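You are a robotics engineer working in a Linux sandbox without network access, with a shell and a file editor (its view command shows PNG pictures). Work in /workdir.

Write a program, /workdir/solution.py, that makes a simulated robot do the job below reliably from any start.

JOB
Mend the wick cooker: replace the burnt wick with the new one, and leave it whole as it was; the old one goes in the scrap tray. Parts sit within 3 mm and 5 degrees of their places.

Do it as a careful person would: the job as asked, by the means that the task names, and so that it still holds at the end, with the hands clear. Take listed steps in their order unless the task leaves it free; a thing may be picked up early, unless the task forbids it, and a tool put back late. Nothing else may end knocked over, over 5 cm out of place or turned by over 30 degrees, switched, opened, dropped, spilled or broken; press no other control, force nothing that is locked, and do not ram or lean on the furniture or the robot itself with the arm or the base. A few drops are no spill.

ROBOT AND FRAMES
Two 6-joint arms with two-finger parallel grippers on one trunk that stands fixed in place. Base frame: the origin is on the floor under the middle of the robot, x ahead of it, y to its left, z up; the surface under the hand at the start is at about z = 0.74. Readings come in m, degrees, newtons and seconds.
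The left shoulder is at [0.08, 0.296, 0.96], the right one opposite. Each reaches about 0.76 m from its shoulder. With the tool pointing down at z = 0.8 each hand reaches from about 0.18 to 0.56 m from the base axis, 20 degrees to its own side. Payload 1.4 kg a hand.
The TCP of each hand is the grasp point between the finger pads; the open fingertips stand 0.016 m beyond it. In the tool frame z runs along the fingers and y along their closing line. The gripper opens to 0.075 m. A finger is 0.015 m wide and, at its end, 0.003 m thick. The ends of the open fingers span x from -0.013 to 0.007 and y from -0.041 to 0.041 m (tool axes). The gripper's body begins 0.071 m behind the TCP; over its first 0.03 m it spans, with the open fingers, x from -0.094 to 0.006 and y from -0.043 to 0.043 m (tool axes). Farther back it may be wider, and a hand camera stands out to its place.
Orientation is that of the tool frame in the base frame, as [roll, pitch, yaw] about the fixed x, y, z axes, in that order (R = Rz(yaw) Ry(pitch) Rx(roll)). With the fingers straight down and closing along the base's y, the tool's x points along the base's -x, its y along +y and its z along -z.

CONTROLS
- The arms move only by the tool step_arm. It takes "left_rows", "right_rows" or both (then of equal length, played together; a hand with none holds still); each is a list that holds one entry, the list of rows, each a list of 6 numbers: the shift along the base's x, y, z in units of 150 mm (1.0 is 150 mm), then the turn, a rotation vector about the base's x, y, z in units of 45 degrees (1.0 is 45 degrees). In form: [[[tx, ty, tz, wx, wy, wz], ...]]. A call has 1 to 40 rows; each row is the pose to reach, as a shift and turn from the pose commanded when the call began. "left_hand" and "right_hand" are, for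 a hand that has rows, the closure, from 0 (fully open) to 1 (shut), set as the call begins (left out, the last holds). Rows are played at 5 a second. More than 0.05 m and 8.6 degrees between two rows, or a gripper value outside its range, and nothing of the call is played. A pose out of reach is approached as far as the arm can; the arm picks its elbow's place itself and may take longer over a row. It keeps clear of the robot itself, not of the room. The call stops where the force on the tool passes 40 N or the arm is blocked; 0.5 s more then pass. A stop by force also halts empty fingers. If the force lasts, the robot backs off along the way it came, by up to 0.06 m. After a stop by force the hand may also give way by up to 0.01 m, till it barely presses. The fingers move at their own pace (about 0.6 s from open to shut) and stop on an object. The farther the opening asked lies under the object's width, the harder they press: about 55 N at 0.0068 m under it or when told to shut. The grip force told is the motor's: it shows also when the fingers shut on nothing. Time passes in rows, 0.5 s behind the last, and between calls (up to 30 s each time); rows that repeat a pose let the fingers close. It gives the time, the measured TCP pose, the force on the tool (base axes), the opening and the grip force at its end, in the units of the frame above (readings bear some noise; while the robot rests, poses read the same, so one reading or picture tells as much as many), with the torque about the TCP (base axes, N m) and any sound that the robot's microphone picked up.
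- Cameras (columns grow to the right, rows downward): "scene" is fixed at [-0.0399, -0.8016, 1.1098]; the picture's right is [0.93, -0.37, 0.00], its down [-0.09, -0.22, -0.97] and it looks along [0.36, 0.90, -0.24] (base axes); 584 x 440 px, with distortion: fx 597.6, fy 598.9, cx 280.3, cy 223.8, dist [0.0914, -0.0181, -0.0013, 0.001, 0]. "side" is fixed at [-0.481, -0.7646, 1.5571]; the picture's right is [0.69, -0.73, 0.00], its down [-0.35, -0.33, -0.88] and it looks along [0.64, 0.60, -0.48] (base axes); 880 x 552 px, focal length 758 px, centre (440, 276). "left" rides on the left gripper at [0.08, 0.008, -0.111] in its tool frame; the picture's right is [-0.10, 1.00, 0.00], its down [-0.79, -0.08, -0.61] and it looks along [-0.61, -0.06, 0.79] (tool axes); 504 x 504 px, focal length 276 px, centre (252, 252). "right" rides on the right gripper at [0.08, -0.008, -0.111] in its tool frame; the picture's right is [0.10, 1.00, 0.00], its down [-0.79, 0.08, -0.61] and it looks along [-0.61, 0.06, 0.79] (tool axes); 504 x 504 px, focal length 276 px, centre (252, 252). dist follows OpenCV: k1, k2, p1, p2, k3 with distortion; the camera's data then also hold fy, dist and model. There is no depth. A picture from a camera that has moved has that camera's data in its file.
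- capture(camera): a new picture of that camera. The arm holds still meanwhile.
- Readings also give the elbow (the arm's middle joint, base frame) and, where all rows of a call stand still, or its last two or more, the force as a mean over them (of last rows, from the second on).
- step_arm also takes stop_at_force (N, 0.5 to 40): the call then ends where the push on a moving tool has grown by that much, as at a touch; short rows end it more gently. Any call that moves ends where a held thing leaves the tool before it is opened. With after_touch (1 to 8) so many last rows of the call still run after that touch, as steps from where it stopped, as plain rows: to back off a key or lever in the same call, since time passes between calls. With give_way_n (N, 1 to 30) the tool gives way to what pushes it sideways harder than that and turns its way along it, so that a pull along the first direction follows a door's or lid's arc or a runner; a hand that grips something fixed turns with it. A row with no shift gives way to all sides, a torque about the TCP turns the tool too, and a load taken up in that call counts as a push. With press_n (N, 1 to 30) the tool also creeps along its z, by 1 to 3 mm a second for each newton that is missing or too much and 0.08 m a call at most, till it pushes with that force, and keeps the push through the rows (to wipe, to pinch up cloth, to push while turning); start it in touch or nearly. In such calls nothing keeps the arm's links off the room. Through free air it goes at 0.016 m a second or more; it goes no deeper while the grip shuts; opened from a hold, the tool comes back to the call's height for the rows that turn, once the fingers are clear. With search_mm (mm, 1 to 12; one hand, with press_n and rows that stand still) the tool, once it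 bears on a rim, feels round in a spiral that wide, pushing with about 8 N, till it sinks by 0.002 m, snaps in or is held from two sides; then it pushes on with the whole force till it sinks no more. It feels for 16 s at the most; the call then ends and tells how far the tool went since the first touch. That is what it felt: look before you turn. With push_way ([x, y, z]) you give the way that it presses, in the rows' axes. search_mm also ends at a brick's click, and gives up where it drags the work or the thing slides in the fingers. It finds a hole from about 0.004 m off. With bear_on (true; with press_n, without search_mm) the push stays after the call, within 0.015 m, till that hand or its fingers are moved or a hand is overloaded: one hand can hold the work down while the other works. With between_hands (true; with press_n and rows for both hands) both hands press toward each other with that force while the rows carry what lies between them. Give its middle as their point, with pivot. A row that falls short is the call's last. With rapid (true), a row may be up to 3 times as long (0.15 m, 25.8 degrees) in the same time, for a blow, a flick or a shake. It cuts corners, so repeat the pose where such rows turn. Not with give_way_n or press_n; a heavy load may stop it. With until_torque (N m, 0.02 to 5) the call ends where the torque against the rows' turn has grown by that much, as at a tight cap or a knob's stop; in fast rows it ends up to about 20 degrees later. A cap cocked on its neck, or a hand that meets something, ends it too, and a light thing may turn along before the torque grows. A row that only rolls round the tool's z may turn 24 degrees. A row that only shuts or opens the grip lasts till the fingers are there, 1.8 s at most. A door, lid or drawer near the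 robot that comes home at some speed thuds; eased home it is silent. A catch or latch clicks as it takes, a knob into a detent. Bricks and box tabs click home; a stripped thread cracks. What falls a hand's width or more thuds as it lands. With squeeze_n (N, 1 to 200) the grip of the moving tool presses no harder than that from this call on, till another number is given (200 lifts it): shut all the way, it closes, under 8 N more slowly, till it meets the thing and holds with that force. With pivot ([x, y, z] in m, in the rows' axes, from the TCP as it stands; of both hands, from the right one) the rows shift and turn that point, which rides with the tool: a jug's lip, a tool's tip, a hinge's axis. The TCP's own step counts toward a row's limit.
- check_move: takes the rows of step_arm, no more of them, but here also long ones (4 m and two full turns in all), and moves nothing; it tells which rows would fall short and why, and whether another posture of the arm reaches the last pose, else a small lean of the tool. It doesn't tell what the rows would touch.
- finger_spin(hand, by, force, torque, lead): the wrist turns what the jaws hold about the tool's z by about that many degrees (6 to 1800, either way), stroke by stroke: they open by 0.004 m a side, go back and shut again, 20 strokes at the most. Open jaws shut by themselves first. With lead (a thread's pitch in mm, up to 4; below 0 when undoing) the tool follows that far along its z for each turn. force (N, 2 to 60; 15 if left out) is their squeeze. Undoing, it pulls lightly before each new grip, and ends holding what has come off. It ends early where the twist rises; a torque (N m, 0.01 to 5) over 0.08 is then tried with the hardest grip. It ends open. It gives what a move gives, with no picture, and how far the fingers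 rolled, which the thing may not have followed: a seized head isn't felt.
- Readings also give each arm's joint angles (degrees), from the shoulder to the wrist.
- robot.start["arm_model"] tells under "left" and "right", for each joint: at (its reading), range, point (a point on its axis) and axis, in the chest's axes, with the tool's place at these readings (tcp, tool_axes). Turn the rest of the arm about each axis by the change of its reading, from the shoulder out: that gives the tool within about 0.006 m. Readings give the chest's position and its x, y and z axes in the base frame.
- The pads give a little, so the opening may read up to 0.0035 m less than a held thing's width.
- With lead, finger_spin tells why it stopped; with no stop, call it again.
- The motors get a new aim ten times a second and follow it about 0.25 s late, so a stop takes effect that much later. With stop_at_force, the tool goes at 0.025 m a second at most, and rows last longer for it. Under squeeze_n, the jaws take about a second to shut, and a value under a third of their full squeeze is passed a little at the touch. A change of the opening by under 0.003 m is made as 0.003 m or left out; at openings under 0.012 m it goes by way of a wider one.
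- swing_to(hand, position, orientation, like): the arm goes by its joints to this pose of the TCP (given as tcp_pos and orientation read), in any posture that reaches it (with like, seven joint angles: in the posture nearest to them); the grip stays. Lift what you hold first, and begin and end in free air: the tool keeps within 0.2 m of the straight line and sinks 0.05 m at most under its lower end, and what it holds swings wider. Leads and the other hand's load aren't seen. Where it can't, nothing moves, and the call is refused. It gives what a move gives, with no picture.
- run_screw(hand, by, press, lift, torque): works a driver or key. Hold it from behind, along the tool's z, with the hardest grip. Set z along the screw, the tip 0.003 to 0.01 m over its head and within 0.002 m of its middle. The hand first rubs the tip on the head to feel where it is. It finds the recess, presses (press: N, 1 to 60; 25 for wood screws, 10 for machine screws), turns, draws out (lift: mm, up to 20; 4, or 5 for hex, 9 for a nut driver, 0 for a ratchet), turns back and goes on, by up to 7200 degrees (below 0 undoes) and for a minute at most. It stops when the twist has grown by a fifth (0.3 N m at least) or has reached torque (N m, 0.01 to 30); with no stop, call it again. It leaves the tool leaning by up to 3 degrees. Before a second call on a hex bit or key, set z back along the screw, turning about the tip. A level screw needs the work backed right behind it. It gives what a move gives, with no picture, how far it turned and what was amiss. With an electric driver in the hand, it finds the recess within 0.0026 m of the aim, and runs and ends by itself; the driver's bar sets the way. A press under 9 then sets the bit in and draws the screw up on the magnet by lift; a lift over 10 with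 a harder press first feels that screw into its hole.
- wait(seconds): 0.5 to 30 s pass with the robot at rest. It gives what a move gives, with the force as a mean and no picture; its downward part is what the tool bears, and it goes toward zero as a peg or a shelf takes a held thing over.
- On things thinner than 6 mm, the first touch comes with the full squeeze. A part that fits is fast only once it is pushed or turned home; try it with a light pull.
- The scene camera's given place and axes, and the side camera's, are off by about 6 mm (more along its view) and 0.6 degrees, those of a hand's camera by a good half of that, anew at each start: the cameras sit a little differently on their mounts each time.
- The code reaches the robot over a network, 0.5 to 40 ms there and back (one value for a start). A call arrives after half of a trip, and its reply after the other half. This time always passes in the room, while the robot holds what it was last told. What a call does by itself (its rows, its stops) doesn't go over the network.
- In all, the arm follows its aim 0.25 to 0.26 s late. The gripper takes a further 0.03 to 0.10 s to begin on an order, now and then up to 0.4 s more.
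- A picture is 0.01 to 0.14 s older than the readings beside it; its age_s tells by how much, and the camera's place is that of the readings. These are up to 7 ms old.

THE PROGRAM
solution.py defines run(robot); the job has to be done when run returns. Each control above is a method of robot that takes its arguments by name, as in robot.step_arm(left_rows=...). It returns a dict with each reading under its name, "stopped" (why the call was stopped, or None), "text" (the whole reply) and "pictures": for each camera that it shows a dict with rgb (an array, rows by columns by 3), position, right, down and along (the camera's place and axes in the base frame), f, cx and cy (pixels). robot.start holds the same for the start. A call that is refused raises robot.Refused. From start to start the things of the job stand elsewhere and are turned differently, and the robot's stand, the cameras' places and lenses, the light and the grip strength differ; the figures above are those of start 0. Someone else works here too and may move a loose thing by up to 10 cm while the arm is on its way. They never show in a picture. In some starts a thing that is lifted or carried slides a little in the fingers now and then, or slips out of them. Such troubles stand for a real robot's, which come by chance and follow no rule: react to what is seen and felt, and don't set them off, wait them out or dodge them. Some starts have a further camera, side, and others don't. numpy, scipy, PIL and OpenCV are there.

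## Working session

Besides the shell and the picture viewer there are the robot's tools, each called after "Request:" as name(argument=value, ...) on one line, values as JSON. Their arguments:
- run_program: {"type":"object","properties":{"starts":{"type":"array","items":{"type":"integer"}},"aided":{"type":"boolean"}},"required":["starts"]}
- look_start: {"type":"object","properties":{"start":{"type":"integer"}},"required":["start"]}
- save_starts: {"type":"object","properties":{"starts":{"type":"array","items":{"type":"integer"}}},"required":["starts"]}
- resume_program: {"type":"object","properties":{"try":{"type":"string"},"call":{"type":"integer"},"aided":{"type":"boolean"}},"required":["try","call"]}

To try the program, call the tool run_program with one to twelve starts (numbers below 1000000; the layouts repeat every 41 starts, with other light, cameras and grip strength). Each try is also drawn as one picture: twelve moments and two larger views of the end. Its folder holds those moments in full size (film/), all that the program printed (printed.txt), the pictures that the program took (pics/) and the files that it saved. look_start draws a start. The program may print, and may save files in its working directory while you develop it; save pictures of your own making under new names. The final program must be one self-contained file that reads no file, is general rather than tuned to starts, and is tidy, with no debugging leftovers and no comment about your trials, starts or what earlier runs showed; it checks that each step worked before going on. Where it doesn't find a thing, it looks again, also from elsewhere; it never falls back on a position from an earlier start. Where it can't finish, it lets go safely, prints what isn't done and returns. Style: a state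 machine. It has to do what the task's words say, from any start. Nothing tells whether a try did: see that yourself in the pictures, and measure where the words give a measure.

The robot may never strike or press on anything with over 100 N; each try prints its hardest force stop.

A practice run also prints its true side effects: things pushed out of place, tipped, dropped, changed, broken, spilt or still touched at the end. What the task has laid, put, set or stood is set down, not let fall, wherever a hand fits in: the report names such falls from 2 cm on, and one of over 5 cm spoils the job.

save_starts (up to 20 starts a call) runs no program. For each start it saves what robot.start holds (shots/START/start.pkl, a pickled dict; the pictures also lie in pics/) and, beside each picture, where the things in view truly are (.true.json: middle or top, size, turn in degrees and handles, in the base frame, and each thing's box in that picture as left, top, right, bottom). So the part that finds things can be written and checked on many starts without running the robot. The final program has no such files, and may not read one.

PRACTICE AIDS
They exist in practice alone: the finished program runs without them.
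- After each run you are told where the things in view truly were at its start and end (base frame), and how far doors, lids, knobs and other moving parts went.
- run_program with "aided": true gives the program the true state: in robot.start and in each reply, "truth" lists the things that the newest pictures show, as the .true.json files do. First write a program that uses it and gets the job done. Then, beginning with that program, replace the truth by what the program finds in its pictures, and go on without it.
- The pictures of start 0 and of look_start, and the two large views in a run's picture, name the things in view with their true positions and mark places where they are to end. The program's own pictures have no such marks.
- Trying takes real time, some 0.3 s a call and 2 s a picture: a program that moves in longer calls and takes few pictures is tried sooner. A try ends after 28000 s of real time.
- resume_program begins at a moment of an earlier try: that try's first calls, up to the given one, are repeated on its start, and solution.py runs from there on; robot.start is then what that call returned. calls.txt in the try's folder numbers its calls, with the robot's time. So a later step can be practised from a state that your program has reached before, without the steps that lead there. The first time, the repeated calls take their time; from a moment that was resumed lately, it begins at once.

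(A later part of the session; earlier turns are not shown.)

```bash
cd /workdir && cat src/10_geom.py src/40_chain.py src/45_arm.py src/50_scene.py
```

```text
# ---------------------------------------------------------------- geometry

UP = np.array([0.0, 0.0, 1.0])


def rot(vector):
    return cv2.Rodrigues(np.asarray(vector, float))[0]


def rotvec(matrix):
    return Rotation.from_matrix(matrix[:3, :3]).as_rotvec()


def rot_z(degrees):
    return rot(UP * np.radians(degrees))


def unit(v):
    return v / np.maximum(np.linalg.norm(v, axis=-1, keepdims=True), 1e-12)


def squared(matrix):
    """The rotation nearest to the matrix."""
    u, _, vt = np.linalg.svd(np.asarray(matrix, float))
    return u @ vt


def pose(position=(0, 0, 0), rotation=None):
    T = np.eye(4)
    T[:3, 3] = position
    if rotation is not None:
        T[:3, :3] = rotation
    return T


def inverse(T):
    return pose(-T[:3, :3].T @ T[:3, 3], T[:3, :3].T)


def apply(T, points):
    return np.asarray(points, float) @ T[:3, :3].T + T[:3, 3]


def shifted(T, shift):
    return pose(T[:3, 3] + shift, T[:3, :3])


def nudged(T, step):
    """T shifted by step[:3] and turned about its own origin by step[3:], in the outer axes."""
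    return pose(T[:3, 3] + step[:3], rot(step[3:]) @ T[:3, :3])


def difference(A, B):
    """The step that nudges B onto A."""
    return np.r_[A[:3, 3] - B[:3, 3], rotvec(A[:3, :3] @ B[:3, :3].T)]


def wrap(angle, period=360.0):
    return (angle + period / 2) % period - period / 2


def bearing(v):
    return float(np.degrees(np.arctan2(v[1], v[0])))


def angle_between(a, b):
    return float(np.degrees(np.arctan2(np.linalg.norm(np.cross(a, b)), a @ b)))


def swing(a, b):
    """The shortest rotation that takes direction a to direction b."""
    return rot(unit(np.cross(a, b)) * np.radians(angle_between(a, b)))


def polar(radius, degrees, z=0.0):
    a = np.radians(degrees)
    return np.array([radius * np.cos(a), radius * np.sin(a), z])



def ring_points(radius, z, count=24):
    return np.array([polar(radius, 360 * k / count, z) for k in range(count)])


def box_corners(low, high):
    return np.array(list(itertools.product(*zip(low, high))), float)


def tool_rotation(heading, lean):
    """Fingers closing level, pointing down but leant forward by lean degrees toward the heading."""
    return rot_z(heading) @ rot([0, -np.radians(lean), 0]) @ np.diag([-1.0, 1.0, -1.0])


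def heading_of(tool):
    return bearing(tool[:3, 1]) - 90


def tilt_of(T):
    return angle_between(T[:3, 2], UP)


def turn_of(T):
    """How far a pose that is about upright is turned about the vertical."""
    return bearing([T[0, 0] + T[1, 1], T[1, 0] - T[0, 1]])


# ---------------------------------------------------------------- the arms

class Trouble(Exception):
    """A step didn't work."""


class Chain:
    """One arm's six joints, from the model that the robot reports."""

    def __init__(self, start, side):
        model = start["arm_model"][side]
        self.used = [i for i, (low, high) in enumerate(model["range"]) if high > low]
        chest = pose(start["chest position"], squared(start["chest axes"]).T)
        self.home = np.radians(np.array(model["at"])[self.used])
        self.limits = np.radians(np.array(model["range"])[self.used])
        self.points = apply(chest, np.array(model["point"])[self.used])
        self.axes = unit(np.array(model["axis"])[self.used] @ chest[:3, :3].T)
        self.tool = chest @ pose(model["tcp"], squared(model["tool_axes"]).T)

    def forward(self, q):
        """The tool's pose and the Jacobian."""
        R, t = np.eye(3), np.zeros(3)
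        axes, points = np.empty((6, 3)), np.empty((6, 3))
        for i in range(6):
            axes[i], points[i] = R @ self.axes[i], R @ self.points[i] + t
            R = R @ rot(self.axes[i] * (q[i] - self.home[i]))
            t = points[i] - R @ self.points[i]
        T = pose(t, R) @ self.tool
        return T, np.vstack([np.cross(axes, T[:3, 3] - points).T, axes.T])

    def solve(self, T, q):
        """Joint angles for the pose, sought from q, and by how much they miss it."""
        scale = np.array([1, 1, 1, 0.2, 0.2, 0.2])
        for _ in range(25):
            now, jacobian = self.forward(q)
            error = difference(T, now) * scale
            if np.abs(error).max() < 1e-5:
                break
            A = jacobian * scale[:, None]
            step = np.linalg.solve(A.T @ A + 2e-5 * np.eye(6), A.T @ error)
            q = np.clip(q + step * min(1.0, 0.5 / np.abs(step).max()), *self.limits.T)
        return q, float(np.linalg.norm(error))

    def refine(self, T, q):
        """Joint angles that agree best with both the rounded joint readings and the pose reading."""
        now, jacobian = self.forward(q)
        weight = np.array([1, 1, 1, 0.1, 0.1, 0.1])
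        A = np.vstack([jacobian * weight[:, None], 0.1 * np.eye(6)])
        return q + np.linalg.lstsq(A, np.r_[difference(T, now) * weight, np.zeros(6)], rcond=None)[0]


COARSE = spread(0.004, 0.005, 2, 3)
FINE = spread(0.0014, 0.002, 1.2, 1.5)
FINEST = spread(0.0007, 0.0025, 0.8, 0.6)


class Arm:
    """One arm with its hand and camera.

    Its joints read wrong by offsets that are learnt from pictures. They also sag and stick, so each command
    leads its joint by what the load and the friction take, and the last millimetres are made by short pulses."""

    PLAY = np.radians([0.45, 0.15, 1.15, 1.3, 1.1, 0.9])            # what friction takes from a moving joint
    PLAY_PER_LEVER = np.radians([0, 3.6, 0, 0, 0, 0])
    PLAY_PER_NEWTON = np.radians([0, 0.08, 0, 0, 0, 0])
    SAG_PER_LEVER = np.radians([0, 0.3, 1.05, 0, 0, 0])
    COMPLIANCE = 1 / np.array([80, 80, 80, 14, 10, 10])             # radians per N m
    BREAKAWAY = np.array([2.5, 1.58, 1.45, 1.2, 1.35, 1.45])        # the least pulse that moves a joint, in plays
    PULSE_GAIN = np.array([0.65, 0.8, 0.6, 0.42, 0.42, 0.5])
    PULSE_SCATTER = np.radians([0.09, 0.3, 0.24, 0.12, 0.05, 0.08])
    LONGEST_PULSE = np.radians(0.7)
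    STILL = np.radians(0.12)
    LIMIT_MARGIN = np.radians([[5, 5], [5, 5], [24, 5], [5, 5], [8, 8], [5, 5]]) * [1, -1]

    def __init__(self, robot, side):
        self.robot, self.side = robot, side
        self.chain = Chain(robot.start, side)
        self.offsets = np.zeros(6)
        self.doubt = np.diag(np.radians([1.0, 1.5, 1.5, 3.0, 2.0, 2.0]) ** 2)
        self.read(robot.start)
        self.aim, self.looked_from = self.reading, self.q
        self.stuck = np.zeros(6)
        self.mount = self.load = None

    def read(self, reply):
        side = self.side
        turn = Rotation.from_euler("xyz", reply[side + "_orientation"], degrees=True).as_matrix()
        angles = np.radians(np.array(reply[side + "_joint angles"])[self.chain.used])
        self.reading = self.chain.refine(pose(reply[side + "_tcp_pos"], turn), angles)
        self.opening = reply[side + "_opening"]
        self.calibrate(self.offsets)

    def calibrate(self, offsets):
        self.offsets, self.q = offsets, self.reading + offsets
        self.place, self.jacobian = self.chain.forward(self.q)

    def picture(self):
        picture = self.robot.capture(camera=self.side)["pictures"][self.side]
        if self.mount is None:
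            axes = squared([picture[key] for key in ("right", "down", "along")]).T
            self.mount = inverse(self.chain.forward(self.reading)[0]) @ pose(picture["position"], axes)
        drift = 0.001 + 0.008 * np.linalg.norm(self.q - self.looked_from)
        self.doubt = self.doubt + np.eye(6) * drift ** 2
        self.looked_from = self.q
        return picture

    def heading_to(self, point):
        return bearing(point - self.chain.points[0])

    def distance_to(self, point):
        return float(np.linalg.norm((point - self.chain.points[0])[:2]))

    def joints(self, target, near=None):
        """Joint angles for a pose of the tool, well within the limits, or None."""
        if near is None:
            near = np.radians([-self.heading_to(target[:3, 3]), 20, 85, 45, 90, 0])
        q, miss = self.chain.solve(target, near)
        low, high = (self.chain.limits + self.LIMIT_MARGIN).T
        free = (q >= np.minimum(low, self.q - 0.01)) & (q <= np.maximum(high, self.q + 0.01))
        return q if miss < 0.001 and free.all() else None

    def line(self, target, pace, start=None):
        """Joint angles along the straight way to the pose, or None where it can't be kept."""
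        q = self.q if start is None else start
        begin = self.chain.forward(q)[0]
        step = difference(target, begin)
        n = int(max(np.linalg.norm(step[:3]), 0.25 * np.linalg.norm(step[3:])) / pace) + 1
        path = []
        for k in range(n):
            q = self.joints(nudged(begin, step * (k + 1) / n), q)
            if q is None:
                return None
            path.append(q)
        return path

    @staticmethod
    def arc(start, end, pace):
        """Joint angles that go evenly from start to end."""
        return list(np.linspace(start, end, 2 + int(0.4 * np.abs(end - start).max() / pace))[1:])

    def friction(self, q):
        """The lead that holds the arm and its load at q, and the further lead that keeps each joint moving."""
        tool, jacobian = self.chain.forward(q)
        sag, play = self.SAG_PER_LEVER * jacobian[2], self.PLAY + self.PLAY_PER_LEVER * np.abs(jacobian[2])
        if self.load:
            lift = self.load.weight * UP
            sag += self.COMPLIANCE * (np.r_[lift, np.cross(tool[:3, :3] @ self.load.local[:3, 3], lift)] @ jacobian)
            play += self.PLAY_PER_NEWTON * self.load.weight
        return sag, play

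    def command(self, aims, **options):
        """Plays joint aims as rows."""
        joints, poses = [self.aim], [self.chain.forward(self.aim)[0]]
        for aim in aims:
            aim = np.clip(aim - self.offsets, *(self.chain.limits + [0.005, -0.005]).T)
            step = difference(self.chain.forward(aim)[0], poses[-1])
            n = int(max(np.linalg.norm(step[:3]) / 0.045, np.linalg.norm(step[3:]) / np.radians(7.8))) + 1
            for q in np.linspace(joints[-1], aim, n + 1)[1:]:
                joints.append(q)
                poses.append(self.chain.forward(q)[0])
        for first in range(0, len(poses) - 1, 40):
            steps = [difference(T, poses[first]) for T in poses[first + 1:first + 41]]
            rows = [(step / np.repeat([0.15, np.pi / 4], 3)).tolist() for step in steps]
            reply = self.robot.step_arm(**{self.side + "_rows": [rows]}, **options)
            self.read(reply)
            self.aim = joints[first + len(rows)]
            if reply["stopped"] or "short" in reply["text"] or "commanded pose is now" in reply["text"]:
                self.aim = self.reading
                raise Trouble(f"the {self.side} arm {reply['stopped'] or 'fell short'}")

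    def follow(self, path):
        """Runs along a list of joint angles and ends with the commands relaxed."""
        path = np.array([self.q, *path])
        ways = np.zeros_like(path)
        for joint in range(6):
            mark = 0
            for k in range(1, len(path)):
                change = path[k, joint] - path[mark, joint]
                if abs(change) > self.STILL:
                    ways[mark + 1:k + 1, joint], mark = np.sign(change), k
            ways[mark + 1:, joint] = ways[mark, joint]
        ways[0] = 0.8 * ways[1]
        sags, plays = np.array([self.friction(q) for q in path]).swapaxes(0, 1)
        aims = list(path + sags + ways * plays)
        self.command(aims + [aims[-1], aims[-1], path[-1] + sags[-1]])

    def move(self, target, pace=0.01):
        path = self.line(target, pace)
        if path is None:
            raise Trouble(f"the {self.side} arm can't reach far enough")
        self.follow(path)

    def pulse(self, change):
        """Shifts the joints a little; where that is less than a stick-slip jump, by a brief command."""
        before, size = self.q, np.abs(change)
        sag, play = self.friction(before)
        way, brief = np.sign(change) * (size > np.radians(0.04)), size < self.LONGEST_PULSE
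        lead = np.where(brief, self.BREAKAWAY * play + size / self.PULSE_GAIN, play + size) + self.stuck
        rest, push = before + sag, way * lead
        self.command([rest + push * ~brief] * (1 if brief.all() else 3) + [rest + push, rest + way * size / 2])
        idle = way * (self.q - before) < 0.3 * size
        self.stuck = np.where(way == 0, self.stuck, np.minimum(self.stuck + 0.2 * play, 0.8 * play) * idle)

    def error(self, target, point=(0, 0, 0)):
        """The shift of a point of the tool, and the turn, that are missing to the pose."""
        return np.r_[apply(target, point) - apply(self.place, point), difference(target, self.place)[3:]]

    def miss(self, target, tolerance, point=(0, 0, 0)):
        """The largest of the errors, in tolerances."""
        return float(np.abs(self.error(target, point) / tolerance).max())

    def steer(self, target, tolerance, point=(0, 0, 0)):
        """One pulse toward the pose, by those joints that gain more than they scatter. False if none would."""
        moves, turns = self.jacobian[:3], self.jacobian[3:]
        effect = np.vstack([moves + np.cross(turns.T, self.place[:3, :3] @ point).T, turns]) / tolerance[:, None]
        error = self.error(target, point) / tolerance
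        scatter = (np.linalg.norm(effect, axis=0) * self.PULSE_SCATTER) ** 2

        def option(used):
            change = np.linalg.lstsq(effect * used, error, rcond=None)[0] * used
            return np.sum((error - effect @ change) ** 2) + scatter @ used, change

        change = min(map(option, itertools.product((0, 1), repeat=6)), key=lambda pair: pair[0])[1]
        if change.any():
            self.pulse(change * min(1, 0.04 / np.abs(change).max()))
        return change.any()

    def settle(self, target, tolerance, point=(0, 0, 0)):
        """Brings the tool, and above all the given point of it, to the pose."""
        if self.miss(target, COARSE, point) > 2:
            self.move(target, 0.008)
        for _ in range(8):
            if self.miss(target, tolerance, point) < 1 or not self.steer(target, tolerance, point):
                break

    def grip(self, opening, force=200, rows=5):
        closure = float(np.clip(1 - opening / OPEN, 0, 1))
        rest = self.q + self.friction(self.q)[0]
        self.command([rest] * rows, **{self.side + "_hand": closure}, squeeze_n=force)



# ---------------------------------------------------------------- what is where

GOOD_MATCH, FAIR_MATCH, FOUND_MATCH = 0.6, 0.45, 0.52
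STANDING = spread(0.02, 0.0003, 0.1, 15)
STEADY = spread(0.005, 0.0003, 0.1, 2)
SEATED = spread(0.003, 0.003, 2, 10)
HELD = spread(0.008, 0.006, 4, 10)
FALLEN = spread(0.012, 0.012, 10, 15)


class TableMap:
    """The parts of the table that some picture has shown bare."""

    CELL = 0.005
    CORNER = np.array([0.05, -0.8])

    def __init__(self):
        x, y = np.meshgrid(np.arange(170), np.arange(320), indexing="ij")
        self.points = np.dstack([np.dstack([x, y]) * self.CELL + self.CORNER, np.full(x.shape, TABLE)])
        self.bare = np.zeros(x.shape, bool)
        self.barred = np.zeros(x.shape, bool)

    def within(self, centre, radius):
        return np.linalg.norm(self.points[..., :2] - centre[:2], axis=-1) < radius

    def add(self, view, cooker):
        """Takes in those table-like stretches of the picture that reach the cooker or what is known to be table."""
        pixels = view.project(self.points).round().astype(int)
        inside = view.inside(pixels) & (np.linalg.norm(self.points - view.eye, axis=-1) < 0.75)
        labels = view.patches[pixels[..., 1] * inside, pixels[..., 0] * inside] * inside
        known = self.bare | self.within(cooker.place[:3, 3], 0.15)
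        for label in np.unique(labels[known & (labels > 0)]):
            patch = labels == label
            if (patch & known).sum() > max(60, 0.04 * patch.sum()):
                self.bare |= patch

    def room(self, also_free=()):
        """For each cell, the distance to the nearest one that may be taken or beyond the table."""
        free = self.bare & ~self.barred
        for thing in also_free:
            free = free | self.within(thing.place[:3, 3], thing.radius + 0.03)
        return cv2.distanceTransform(np.pad(free, 1).astype(np.uint8), cv2.DIST_L2, 5)[1:-1, 1:-1] * self.CELL

    def cell(self, point):
        index = np.round((point[:2] - self.CORNER) / self.CELL).astype(int)
        return tuple(np.clip(index, 0, np.array(self.bare.shape) - 1))


class Scene:
    """The things of the job, and the ways to find them in pictures."""

    def __init__(self):
        self.cooker = Thing("cooker", cooker_shape(), is_green, ring_points(0.07, DECK + 0.0001))
        self.tray = Thing("scrap tray", tray_shape(), is_red, ring_points(0.055, TRAY_FLOOR + 0.0001))
        self.support = Part("pan support", support_shape(), is_dark, ring_points(0.074, 0.0059), 120,
                            weight=3.0, pad=0.017, width=0.0064, opening=0.04, force=200,
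                            seat=LEG_TOP, entry=PIN_TOP, clear=0.18)
        self.chimney = Part("chimney", chimney_shape(), is_brass, ring_points(0.003, 0.0991, 6), 120,
                            weight=1.4, pad=0.091, width=0.015, opening=0.03, force=200,
                            seat=DECK, entry=COLLAR_TOP, clear=0.127)
        self.burnt, self.fresh = (Part(name, wick_shape(), colour, ring_points(0.0255, 0.0501), 0,
                                       weight=0.4, pad=0.029, width=0.055, opening=OPEN, force=30,
                                       seat=DECK, entry=TUBE_TOP, clear=0.122)
                                  for name, colour in (("burnt wick", is_dark), ("new wick", is_pale)))
        self.parts = [self.support, self.chimney, self.burnt, self.fresh]
        self.things = [self.cooker, self.tray, *self.parts]
        for part in (self.support, self.chimney, self.burnt):
            part.parent, part.local = self.cooker, pose(part.seat * UP)
        self.table = TableMap()

    def look(self, arm):
        return View(arm.picture(), arm, self.things)

    def standing(self):
        """The things whose places are known and that no hand holds."""
        return [thing for thing in self.things if thing.known and not isinstance(thing.parent, Arm)]

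    def home(self, part):
        return self.tray if part is self.burnt else self.cooker

    def is_home(self, part):
        """Whether the part is where the job wants it at the end."""
        if part.parent is not self.home(part):
            return False
        if part is self.burnt:
            return part.local[2, 3] < 0.04
        turned = wrap(turn_of(part.local), part.period) if part.period else 0
        return np.linalg.norm(part.local[:3, 3] - part.seat * UP) < 0.0028 and max(tilt_of(part.local), abs(turned)) < 4

    def bearer(self, part, place):
        """What a part at this place rests on: the tray, the cooker, or None for the table."""
        middle = apply(place, part.shape.cloud.mean(axis=0))
        if self.tray.known and (np.abs(apply(inverse(self.tray.place), middle))[:2] < TRAY_SIZE[:2] / 2).all():
            return self.tray
        if self.cooker.known and np.linalg.norm((middle - self.cooker.place[:3, 3])[:2]) < 0.1:
            return self.cooker
        return None

    # ---- measuring

    @staticmethod
    def measure_mount(view):
        """How well the fingers in the picture matched, and where the camera sits on its hand by them."""
        arm = view.arm
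        fingers = Thing("fingers", finger_edges(arm.opening, arm.side, inverse(arm.mount)))
        fingers.parent, fingers.local = arm, arm.mount
        view.things, view.hand = [fingers], None
        starts = [arm.mount @ pose([x, y, 0]) for x, y in itertools.product((-0.004, 0, 0.004), repeat=2)]
        fit = max((Fit(view, {fingers: spread(0.004, 0.004, 0.35, 0.35)}, MIDDLING, {fingers: start})
                   for start in starts), key=lambda fit: fit.quality)
        return fit.quality, arm.mount @ inverse(fit.locals[fingers]) @ arm.mount

    def accept_best(self, fits, least=FAIR_MATCH):
        """Takes the best of the fits that match well enough. Only its spokes tell how the chimney is turned."""
        best = max((fit for fit in fits if fit.quality >= least), key=lambda fit: fit.merit, default=None)
        if best and self.chimney in best.free:
            best = max(best, *best.spun(self.chimney), key=lambda fit: fit.merit)
        if best:
            best.accept()
        return best is not None

    def has_room(self, part, place):
        """Whether the part could be at this place without being in the table or in another thing."""
        gaps = [gap(part.shape, place, other.shape, other.place) for other in self.standing() if other is not part]
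        return min(apply(place, part.shape.cloud)[:, 2].min() - TABLE, *gaps, 0) > -0.005

    def refit(self, view, free):
        """Measures standing things that should be about where they are believed to be."""
        fits = [Fit(view, free, schedule).polished() for schedule in (NARROW, WIDE)]
        if max(fit.quality for fit in fits) < GOOD_MATCH:
            best = max(fits, key=lambda fit: fit.score)
            worst = min(free, key=best.matches.get)
            steps = np.diag(free[worst] * np.repeat([0.7, 2], 3))[:6 if worst.period else 5]
            for step in np.vstack([steps, -steps]):
                if np.abs(step[:3]).max() > 0.002 or np.abs(step[3:]).max() > 0.03:
                    fits.append(Fit(view, free, WIDE[1:], {worst: worst.relative(nudged(worst.place, step))}).polished())
        return self.accept_best(fits)

    def refit_load(self, view):
        """Measures the part in the hand, which may have slid down or swung between the fingers."""
        arm, part = view.arm, view.arm.load
        fits = [Fit(view, {part: HELD}, NARROW).polished()]
        if fits[0].quality < GOOD_MATCH:
            for drop, swung in itertools.product(np.arange(-0.016, 0.025, 0.008), (0, -12, 12)):
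                hand = nudged(arm.place, np.r_[-drop * UP, np.radians(swung) * arm.place[:3, 1]])
                fit = Fit(view, {part: HELD}, WIDE[1:], {part: part.relative(hand @ part.local)}).polished()
                if self.has_room(part, fit.places[part]):
                    fits.append(fit)
        return self.accept_best(fits)

    # ---- finding

    def find_cooker(self, view):
        cooker = self.cooker
        free = {cooker: spread(0.04, 0.0003, 0.1, 20)}
        fits = [Fit(view, free, WIDE[:1] + WIDE, {cooker: guess @ pose(rotation=rot_z(turn))})
                for guess in colour_guesses(view, cooker, 0.095, 0.05) for turn in range(0, 120, 20)]
        if not self.accept_best(fit for fit in fits if fit.shown > 0.7 and fit.score > FAIR_MATCH and not fit.miscoloured):
            return False
        choices = [cooker.local @ pose(rotation=rot_z(turn)) for turn in (0, 120, 240)]
        cooker.local = max(choices, key=lambda choice: self.knob_match(view, choice))
        return True

    def knob_match(self, view, place):
        """How well one of the three turns that the legs allow puts the knob and the filler cap."""
        if self.cooker.last_seen is not None:
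            return -abs(turn_of(inverse(self.cooker.last_seen) @ place))
        brass = np.vstack([ring_points(0.006, 0.0641, 6) + polar(0.0682, 31),
                           ring_points(0.007, 0, 6)[:, [0, 2, 1]] + [0, -0.107, 0.0623]])
        self.cooker.local = place
        colours = view.sample(view.project(apply(place, brass)))
        return view.match(self.cooker) + 0.05 * is_brass(colours, view.white).mean()

    def find_tray(self, view):
        tray = self.tray
        fits = [Fit(view, {tray: STANDING}, WIDE, {tray: guess @ pose(rotation=rot_z(turn))})
                for guess in colour_guesses(view, tray, 0.068, 0.028) for turn in range(0, 180, 30)]
        return self.accept_best(fit for fit in fits if fit.shown > 0.7 and not fit.miscoloured)

    def drop_guesses(self, part):
        """Where the part would be if it had fallen straight down from where it was last seen."""
        last = part.last_seen
        guesses = [shifted(last, -drop * UP) for drop in (0, 0.012, 0.024) if last[2, 3] - drop > TABLE]
        upright = rot_z(turn_of(last))
        if self.bearer(part, last) is self.cooker:
            return guesses + [pose(apply(self.cooker.place, (part.seat + lift) * UP), upright) for lift in (0, 0.012)]
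        return guesses + [pose([*last[:2, 3], TABLE], upright)]

    def accept_part(self, view, part, guesses, freedom):
        """Fits the part from each guess, and takes the best place that nothing else takes up."""
        fits = [Fit(view, {part: freedom}, WIDE[1:], {part: guess}).polished() for guess in guesses]
        possible = [fit for fit in fits if fit.shown > 0.5 and not fit.miscoloured and self.has_room(part, fit.places[part])]
        if not self.accept_best(possible, FOUND_MATCH):
            return False
        place = part.place
        if part.period and part.last_seen is not None:
            turned = turn_of(inverse(part.last_seen) @ place)
            place = place @ pose(rotation=rot_z(wrap(turned, part.period) - turned))
        part.put(place, self.bearer(part, place))
        return True

    def find_part(self, view, part, radius):
        """Looks for the part under where it was last seen, then within the radius of that."""
        centre = TABLE_MIDDLE if part.last_seen is None else part.last_seen[:3, 3]
        if part.last_seen is not None and self.accept_part(view, part, self.drop_guesses(part), FALLEN):
            return True
        rests = [pose(rotation=rot_z(turn)) for turn in range(0, part.period or 1, 30)]
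        guesses = [guess @ pose(rotation=rot_z(turn)) for guess in outline_guesses(view, part, rests, centre, radius, 4)
                   for turn in ((-20, -10, 0, 10, 20) if part.period else (0,))]
        return self.accept_part(view, part, guesses, STANDING)

    def find(self, view, thing, radius=0.9):
        if thing is self.cooker:
            return self.find_cooker(view)
        if thing is self.tray:
            return self.find_tray(view)
        return self.find_part(view, thing, radius)
```

```bash
cd /workdir && cat src/60_plan.py src/70_skills.py
```

```text
# ---------------------------------------------------------------- planning

Goal = collections.namedtuple("Goal", "cost parent place any_turn")
Plan = collections.namedtuple("Plan", "cost arm grasp parent place")

LEANS = (20, 25, 15, 30, 10, 35, 40, 45, 50)
SWINGS = (0, 20, -20, 40, -40, 60, -60)
HOVER = 0.055           # the hand waits this far above a grasp
MARGIN = 0.018          # the room kept when crossing
CRUISE = TABLE + 0.21   # the empty hand crosses the table no lower


class Planner:
    """Chooses arms, grasps, spots and ways that are within reach and clear of everything known."""

    def __init__(self, scene, arms):
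        self.scene, self.arms = scene, arms
        self.camera, self.trunk = camera_shape(), trunk_shape()

    def clearance(self, tool, opening, load=None, ignore=None):
        movers = [(hand_shape(round(opening, 3)), tool), (self.camera, tool)]
        if load:
            movers.append((load.shape, tool @ load.local))
        fixed = [(thing.shape, thing.place) for thing in self.scene.standing() if thing is not ignore]
        return min(min(apply(place, shape.cloud)[:, 2].min() - TABLE,
                       *(gap(shape, place, *other) for other in fixed + [(self.trunk, np.eye(4))]))
                   for shape, place in movers)

    def effort(self, arm, tool, part, rise, on_cooker):
        """The cost of working at this pose of the tool and of rising from it; infinite where it can't be done."""
        low = arm.joints(tool) if arm.distance_to(tool[:3, 3]) < 0.7 else None
        high = None if low is None else arm.joints(shifted(tool, rise * UP), low)
        if high is None:
            return np.inf
        elbow = np.degrees(min(low[2], high[2]))
        rooms = [self.clearance(shifted(tool, z * UP), part.opening, ignore=part) for z in (0, 0.01, rise / 2, rise)]
        if elbow < 36 or min(rooms) < 0.003:
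            return np.inf
        cost = (max(55 - elbow, 0) / 14) ** 2 + (max(0.016 - min(rooms[1:]), 0) / 0.006) ** 2
        if on_cooker and part is not self.scene.support:
            behind = heading_of(tool) + 180 - turn_of(self.scene.cooker.place)
            cost += max(1 - min(abs(wrap(behind - leg)) for leg in LEG_ANGLES) / 30, 0)
        return cost

    def grasps(self, arm, part):
        """Ways to pinch the part, each with its cost."""
        if part.parent is arm:
            return [(0.0, inverse(part.local))]
        ahead = arm.heading_to(part.place[:3, 3]) - turn_of(part.place)
        if part is self.scene.support:
            ways = [(bar + back, along) for bar in BAR_ANGLES for back, along in ((0, 0.022), (180, -0.026))]
        else:
            ways = [(ahead + swing, 0.0) for swing in SWINGS]
        return [(((lean - 20) / 10) ** 2 + (wrap(heading - ahead) / 35) ** 2, part.grasp(heading, lean, along))
                for heading, along in ways for lean in LEANS if abs(wrap(heading - ahead)) < 80]

    def choose(self, part, goals):
        """The cheapest way for one arm to bring the part to one of the goals, or None."""
        cooker, options = self.scene.cooker, []
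        for arm in [part.parent] if isinstance(part.parent, Arm) else self.arms:
            for (cost, grasp), goal in itertools.product(self.grasps(arm, part), goals(arm)):
                ahead = arm.heading_to(goal.place[:3, 3]) - heading_of(grasp)
                for turn in [ahead + swing for swing in SWINGS] if goal.any_turn else [turn_of(goal.place)]:
                    options.append((cost + goal.cost + (wrap(turn - ahead) / 35) ** 2, arm, grasp, goal, turn))
        efforts = {}

        def effort(arm, place, grasp, parent):
            tool = place @ grasp
            key = arm.side, (tool.round(3) + 0.0).tobytes()
            if key not in efforts:
                rise = max(HOVER, part.clear - part.seat) + 0.01 if parent is cooker else HOVER
                efforts[key] = self.effort(arm, tool, part, rise, parent is cooker)
            return efforts[key]

        best = None
        for cost, arm, grasp, goal, turn in sorted(options, key=lambda option: option[0]):
            if best and cost >= best.cost:
                break
            if part.parent is not arm:
                cost += effort(arm, part.place, grasp, part.parent)
            if cost < (best.cost if best else np.inf):
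                place = pose(goal.place[:3, 3], rot_z(turn)) if goal.any_turn else goal.place
                cost += effort(arm, place, grasp, goal.parent)
                if cost < (best.cost if best else np.inf):
                    best = Plan(cost, arm, grasp, goal.parent, place)
        return best

    def plan(self, part, home, in_stages=True):
        """How to bring the part to its home or, with none, aside; where home is out of easy reach, a stage toward it."""
        if home is None:
            return self.choose(part, self.table_spots(part))
        goals = self.tray_spots() if home is self.scene.tray else self.seats(part)
        plan = self.choose(part, lambda arm: goals)
        if plan is None or in_stages and plan.cost > 4.5:
            stage = self.choose(part, self.table_spots(part, home.place[:3, 3]))
            onward = stage and np.linalg.norm((stage.place - part.place)[:2, 3]) > 0.05
            if stage and (plan is None or onward and stage.cost + 2 < plan.cost):
                return stage
        return plan

    def seats(self, part):
        """The part's place on the cooker, turned as it was if at all possible."""
        cooker = self.scene.cooker
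        return [Goal(12.0 * (turn > 0), cooker, cooker.place @ pose(part.seat * UP, rot_z(turn)), not part.period)
                for turn in range(0, 360, part.period or 360)]

    def tray_spots(self):
        tray = self.scene.tray
        return [Goal((x / 0.02) ** 2 + (y / 0.01) ** 2, tray, tray.place @ pose([x, y, TRAY_FLOOR]), True)
                for x in (-0.025, 0, 0.025) for y in (-0.01, 0, 0.01)]

    def table_spots(self, part, onward=None):
        """Free spots of the table: out of the way, or handy for bringing the part on to the given point."""
        scene = self.scene
        points = scene.table.points[::3, ::3].reshape(-1, 3)
        room = scene.table.room()[::3, ::3].ravel() + 0.008
        for thing in scene.standing():
            if thing is not part:
                room = np.minimum(room, np.linalg.norm((points - thing.place[:3, 3])[:, :2], axis=1) - thing.radius)
        points, room = points[room > part.radius + 0.018], room[room > part.radius + 0.018] - part.radius

        def away(centre):
            return np.linalg.norm((points - centre)[:, :2], axis=1)

        def strain(distance):
            return (np.maximum(distance - 0.49, 0) / 0.05) ** 2 + (np.maximum(0.33 - distance, 0) / 0.04) ** 2

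        cost = (np.maximum(0.05 - room, 0) / 0.02) ** 2 + away(part.place[:3, 3]) / 0.15
        if onward is None:
            for thing in (scene.tray, scene.fresh):
                if thing.known and thing.parent is None and thing is not part:
                    cost += (np.maximum(0.22 + part.radius - away(thing.place[:3, 3]), 0) / 0.05) ** 2
        else:
            cost += np.min([strain(np.maximum(away(arm.chain.points[0]), arm.distance_to(onward) + 0.03))
                            for arm in self.arms], axis=0)

        @functools.cache
        def goals(arm):
            total = cost + strain(away(arm.chain.points[0]))
            spots = best_apart([(-total[k], pose(points[k])) for k in np.argsort(total)[:150]], 8, 0.035)
            return [Goal(total[away(spot[:3, 3]).argmin()], None, spot, True) for spot in spots]

        return goals

    def outlook(self, arm, point, swing=0):
        """A pose of the tool from which its camera has the point well in view, or None."""
        heading = arm.heading_to(point) + swing
        for lean, distance in itertools.product((10, 20, 30, 0, 40), (0.3, 0.36, 0.42, 0.48)):
            turn = tool_rotation(heading, lean)
            eye = point - distance * tool_rotation(heading, lean + 20)[:, 2]
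            tool = pose(eye - turn @ arm.mount[:3, 3], turn)
            fits = tool[2, 3] > CRUISE and arm.distance_to(tool[:3, 3]) > 0.2 and arm.joints(tool) is not None
            if fits and self.clearance(tool, arm.opening, arm.load) > 0.025:
                return tool
        return None

    def outlooks(self, point):
        """Arms and poses from which to look at the point, the nearer arm first."""
        looks = ((arm, self.outlook(arm, point, swing)) for swing in (0, 45, -45)
                 for arm in sorted(self.arms, key=lambda arm: arm.distance_to(point)))
        return ((arm, tool) for arm, tool in looks if tool is not None)

    def raised(self, arm, tool, height, near):
        """Joint angles for the pose lifted to the height, and drawn in as far as reach demands."""
        inward = -polar(1, arm.heading_to(tool[:3, 3]))
        for pull in np.arange(0, 0.25, 0.02):
            q = arm.joints(shifted(tool, max(height - tool[2, 3], 0) * UP + pull * inward), near)
            if q is not None:
                return q
        return None

    def route(self, arm, target):
        """The lowest safe way to the pose, as joint angles for a rise, a crossing and a descent; or None."""
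        load, end = arm.load, arm.joints(target)
        if end is None:
            return None
        pace = 0.02 if load else 0.03
        ends = [min(self.clearance(tool, arm.opening, load) - 0.003, MARGIN) for tool in (arm.place, target)]
        lowest = min(arm.place[2, 3], target[2, 3])
        if not load and np.linalg.norm((target - arm.place)[:2, 3]) > 0.06:
            lowest = max(lowest, CRUISE)
        room = self.scene.table.room(self.scene.standing())

        def safe(q, needed):
            tool = arm.chain.forward(q)[0]
            if load:
                foot = (tool @ load.local)[:3, 3]
                between = min(np.linalg.norm((tool - stop)[:2, 3]) for stop in (arm.place, target)) > 0.07
                if between and foot[2] < TABLE + 0.16 and room[self.scene.table.cell(foot)] < load.radius / 2:
                    return False
            return self.clearance(tool, arm.opening, load) >= needed

        for margin, height in itertools.product((MARGIN, MARGIN / 2), np.arange(lowest, max(lowest, 1.04) + 0.001, 0.01)):
            stops = [arm.q, self.raised(arm, arm.place, height, arm.q), self.raised(arm, target, height, end), end]
            if any(q is None for q in stops):
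                continue
            legs = []
            for k, (a, b, needed) in enumerate(zip(stops, stops[1:], (ends[0], margin, ends[1]))):
                if np.abs(b - a).max() > 0.003:
                    leg = arm.line(arm.chain.forward(b)[0], pace, a) if load or k != 1 else arm.arc(a, b, pace)
                    if not leg or not all(safe(q, needed) for q in leg):
                        break
                    legs.append(leg)
            else:
                return legs
        return None



# ---------------------------------------------------------------- handling

class Hands:
    """Looking, picking, setting down and seating, each checked by a picture."""

    def __init__(self, robot):
        self.arms = [Arm(robot, "left"), Arm(robot, "right")]
        self.scene = Scene()
        self.planner = Planner(self.scene, self.arms)

    # ---- getting about

    def travel(self, arm, target):
        legs = self.planner.route(arm, target)
        if legs is None:
            raise Trouble(f"the {arm.side} hand has no clear way")
        for leg in legs:
            arm.follow(leg)
            end = arm.chain.forward(leg[-1])[0]
            for _ in range(3):
                if leg is not legs[-1] and arm.miss(end, COARSE) > 1.5:
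                    arm.move(end)

    @staticmethod
    def lookout(arm, inward):
        """A high pose near the shoulder, turned toward the other arm by so many degrees."""
        heading = inward if arm.side == "right" else -inward
        return pose([*(arm.chain.points[0] + polar(0.26, heading))[:2], 1.03], tool_rotation(heading, 12))

    def rest(self, arm):
        target = self.lookout(arm, -45)
        if np.linalg.norm((target - arm.place)[:3, 3]) > 0.04:
            self.travel(arm, target)

    def make_way_for(self, arm):
        for other in self.arms:
            if other is not arm:
                self.rest(other)

    def look_from(self, arm, tool):
        self.make_way_for(arm)
        self.travel(arm, tool)
        return self.scene.look(arm)

    # ---- seeing

    def measure(self, arm, thing, view=None):
        """Measures a thing and what carries it from where the hand is. True if a part in the hand showed as well."""
        scene, view = self.scene, view or self.scene.look(arm)
        load_seen = arm.load is not None and self.check_load(arm, view)
        base = thing.lineage()[-1]
        free = {base: STANDING} if thing is base else {base: STANDING, thing: SEATED}
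        if not scene.refit(view, free):
            lost = thing if thing is not base and scene.refit(view, {base: STANDING}) else base
            if lost is base or not scene.refit(view, free):
                lost.lose()
                scene.find(view, lost, 0.12)
                raise Trouble(f"the {lost.name} isn't where it was")
        scene.table.add(view, scene.cooker)
        return load_seen

    def check_load(self, arm, view=None):
        """Makes sure that the fingers hold their part, and measures how it lies there. True if it showed."""
        if not arm.load.fills(arm.opening):
            raise Trouble(f"the {arm.load.name} isn't between the fingers")
        return self.scene.refit_load(view or self.scene.look(arm))

    def search(self, thing):
        """Looks for a thing, first about where it was last seen and then all over the table."""
        near = () if thing.last_seen is None else self.planner.outlooks(thing.last_seen[:3, 3])
        far = ((arm, self.lookout(arm, inward)) for arm in self.arms for inward in (-20, 10, 35, 60))
        for looks, radius in ((itertools.islice(near, 4), 0.2), (far, 0.9)):
            for arm, tool in looks:
                if self.planner.route(arm, tool) is not None and self.scene.find(self.look_from(arm, tool), thing, radius):
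                    return
        raise Trouble(f"the {thing.name} can't be found")

    # ---- taking and leaving

    def pick(self, arm, part, grasp):
        planned = part.place

        def tool_at(height):
            tool = part.place @ grasp
            return shifted(tool, height * unit(UP - tool[2, 1] * tool[:3, 1]))

        self.make_way_for(arm)
        self.travel(arm, tool_at(HOVER))
        arm.grip(part.opening)
        self.measure(arm, part)
        if np.abs(difference(part.place, planned) / spread(0.03, 0.015, 7, 12)).max() > 1:
            raise Trouble(f"the {part.name} has been moved")
        for height, tolerance in ((part.top - part.pad + 0.018, COARSE * 0.75), (0.0, FINE)):
            arm.move(tool_at(height), 0.008)
            for _ in range(3):
                arm.settle(tool_at(height), tolerance)
                self.measure(arm, part)
                if arm.miss(tool_at(height), tolerance) < 1.6:
                    break
            if arm.miss(tool_at(height), COARSE) > 1.3:
                raise Trouble(f"the fingers don't get around the {part.name}")
        arm.grip(0, part.force, rows=8)
        on_cooker = part.parent is self.scene.cooker
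        part.put(part.place, arm)
        arm.load = part
        self.check_load(arm)
        self.lift(arm, part, on_cooker)

    def lift(self, arm, part, on_cooker):
        """Draws the held part off the cooker along its axis, straightened if need be, or lifts it off its bed."""
        cooker = self.scene.cooker
        local = inverse(cooker.place) @ part.place
        if on_cooker and np.linalg.norm(local[:2, 3]) < 0.02 and tilt_of(local) < 30:
            begin = cooker.place @ pose(local[2, 3] * UP, rot_z(turn_of(local)))
            rise = max(part.clear - local[2, 3], 0.02)
        else:
            begin, rise = part.place, 0.035
        arm.move(shifted(begin, 0.01 * UP) @ inverse(part.local), 0.004)
        for _ in range(3):
            arm.move(shifted(begin, rise * UP) @ inverse(part.local), 0.005)
            if not self.check_load(arm):
                raise Trouble(f"the {part.name} doesn't show in the hand")
            if part.place[2, 3] > begin[2, 3] + rise - 0.01:
                return

    def lower(self, arm, tool):
        """Lowers the load to the pose and on till the arm lags behind, as it does when the load is borne."""
        for depth in np.arange(0.004, 0.037, 0.004):
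            target = shifted(tool, -depth * UP)
            arm.move(target, 0.004)
            if arm.place[2, 3] - target[2, 3] > 0.0055:
                return True
        return False

    def release(self, arm, parent):
        part, tool = arm.load, arm.place
        arm.load = None
        part.put(part.place, parent)
        arm.grip(part.opening, part.force)
        arm.move(shifted(tool, HOVER * UP), 0.008)

    def set_down(self, arm, parent, place):
        """Stands the held part on the table or in the tray."""
        part, local = arm.load, place if parent is None else inverse(parent.place) @ place

        def tool_at(height):
            return shifted(local if parent is None else parent.place @ local, height * UP) @ inverse(part.local)

        hover = 0.025 if parent is None else TRAY_SIZE[2] + 0.022
        self.travel(arm, tool_at(hover))
        if parent is None:
            self.check_load(arm)
        else:
            self.measure(arm, parent)
            self.travel(arm, tool_at(hover))
        arm.move(tool_at(0.012), 0.006)
        borne = self.lower(arm, tool_at(0))
        if not borne or self.check_load(arm) and arm.place[2, 3] > tool_at(0.012)[2, 3]:
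            self.scene.table.barred |= self.scene.table.within(place[:3, 3], 0.05)
            raise Trouble(f"the {part.name} can't stand there")
        self.release(arm, parent)
        part.local = pose([*part.local[:2, 3], local[2, 3]], rot_z(turn_of(part.local)))
        self.measure(arm, part)

    def seat(self, arm, place):
        """Lines the held part up over its seat by the camera, eases it in and lowers it home."""
        part, cooker = arm.load, self.scene.cooker
        turn = turn_of(inverse(cooker.place) @ place)

        def tool_at(height):
            return cooker.place @ pose(height * UP, rot_z(turn)) @ inverse(part.local)

        def offset():
            return inverse(cooker.place) @ part.place

        def measure():
            if not self.measure(arm, cooker):
                raise Trouble(f"the {part.name} doesn't show in the hand")

        def line_up(height, tolerance):
            for _ in range(5):
                arm.settle(tool_at(height), tolerance, part.local[:3, 3])
                measure()
                if arm.miss(tool_at(height), tolerance, part.local[:3, 3]) < 1.5:
                    return

        self.travel(arm, tool_at(part.clear))
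        measure()
        self.travel(arm, tool_at(part.clear))
        if part.clear - part.entry > 0.04:
            line_up(part.clear - 0.01, FINE)
        arm.move(tool_at(part.entry + 0.01), 0.006)
        measure()
        turn = turn if part.period else turn_of(offset())
        line_up(part.entry + 0.005, FINEST)
        for _ in range(14):
            height, foot = offset()[2, 3], part.local[:3, 3]
            if height < part.entry - 0.005:
                break
            if arm.miss(tool_at(height), FINEST, foot) < 2 or not arm.steer(tool_at(height), FINEST, foot):
                arm.pulse(arm.chain.solve(tool_at(height - 0.003), arm.q)[0] - arm.q)
        measure()
        if offset()[2, 3] > part.entry - 0.003:
            raise Trouble(f"the {part.name} doesn't enter its seat")
        for extra in (0.002, 0.005, 0.009):
            arm.move(tool_at(part.seat - extra), 0.004)
            measure()
            if offset()[2, 3] < part.seat + 0.0012:
                break
        if offset()[2, 3] > part.seat + 0.004:
            raise Trouble(f"the {part.name} doesn't go home")
        self.release(arm, cooker)
        part.local = pose(part.seat * UP, rot_z(turn_of(part.local)))
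        self.measure(arm, part)

    def recover(self, arm):
        """After a trouble: finds out what the hand holds, takes it up a little and looks for what it has lost."""
        part, lost = arm.load, None
        if part:
            arm.grip(0, part.force)
            if part.fills(arm.opening):
                self.check_load(arm)
            else:
                arm.load, lost = None, part
                part.lose()
                arm.grip(part.opening)
        low = part.place[2, 3] < TABLE + part.clear if arm.load else arm.place[2, 3] < CRUISE
        path = low and arm.line(shifted(arm.place, 0.04 * UP), 0.006)
        if path:
            arm.follow(path)
        if lost:
            self.scene.find(self.scene.look(arm), lost, 0.12)
```

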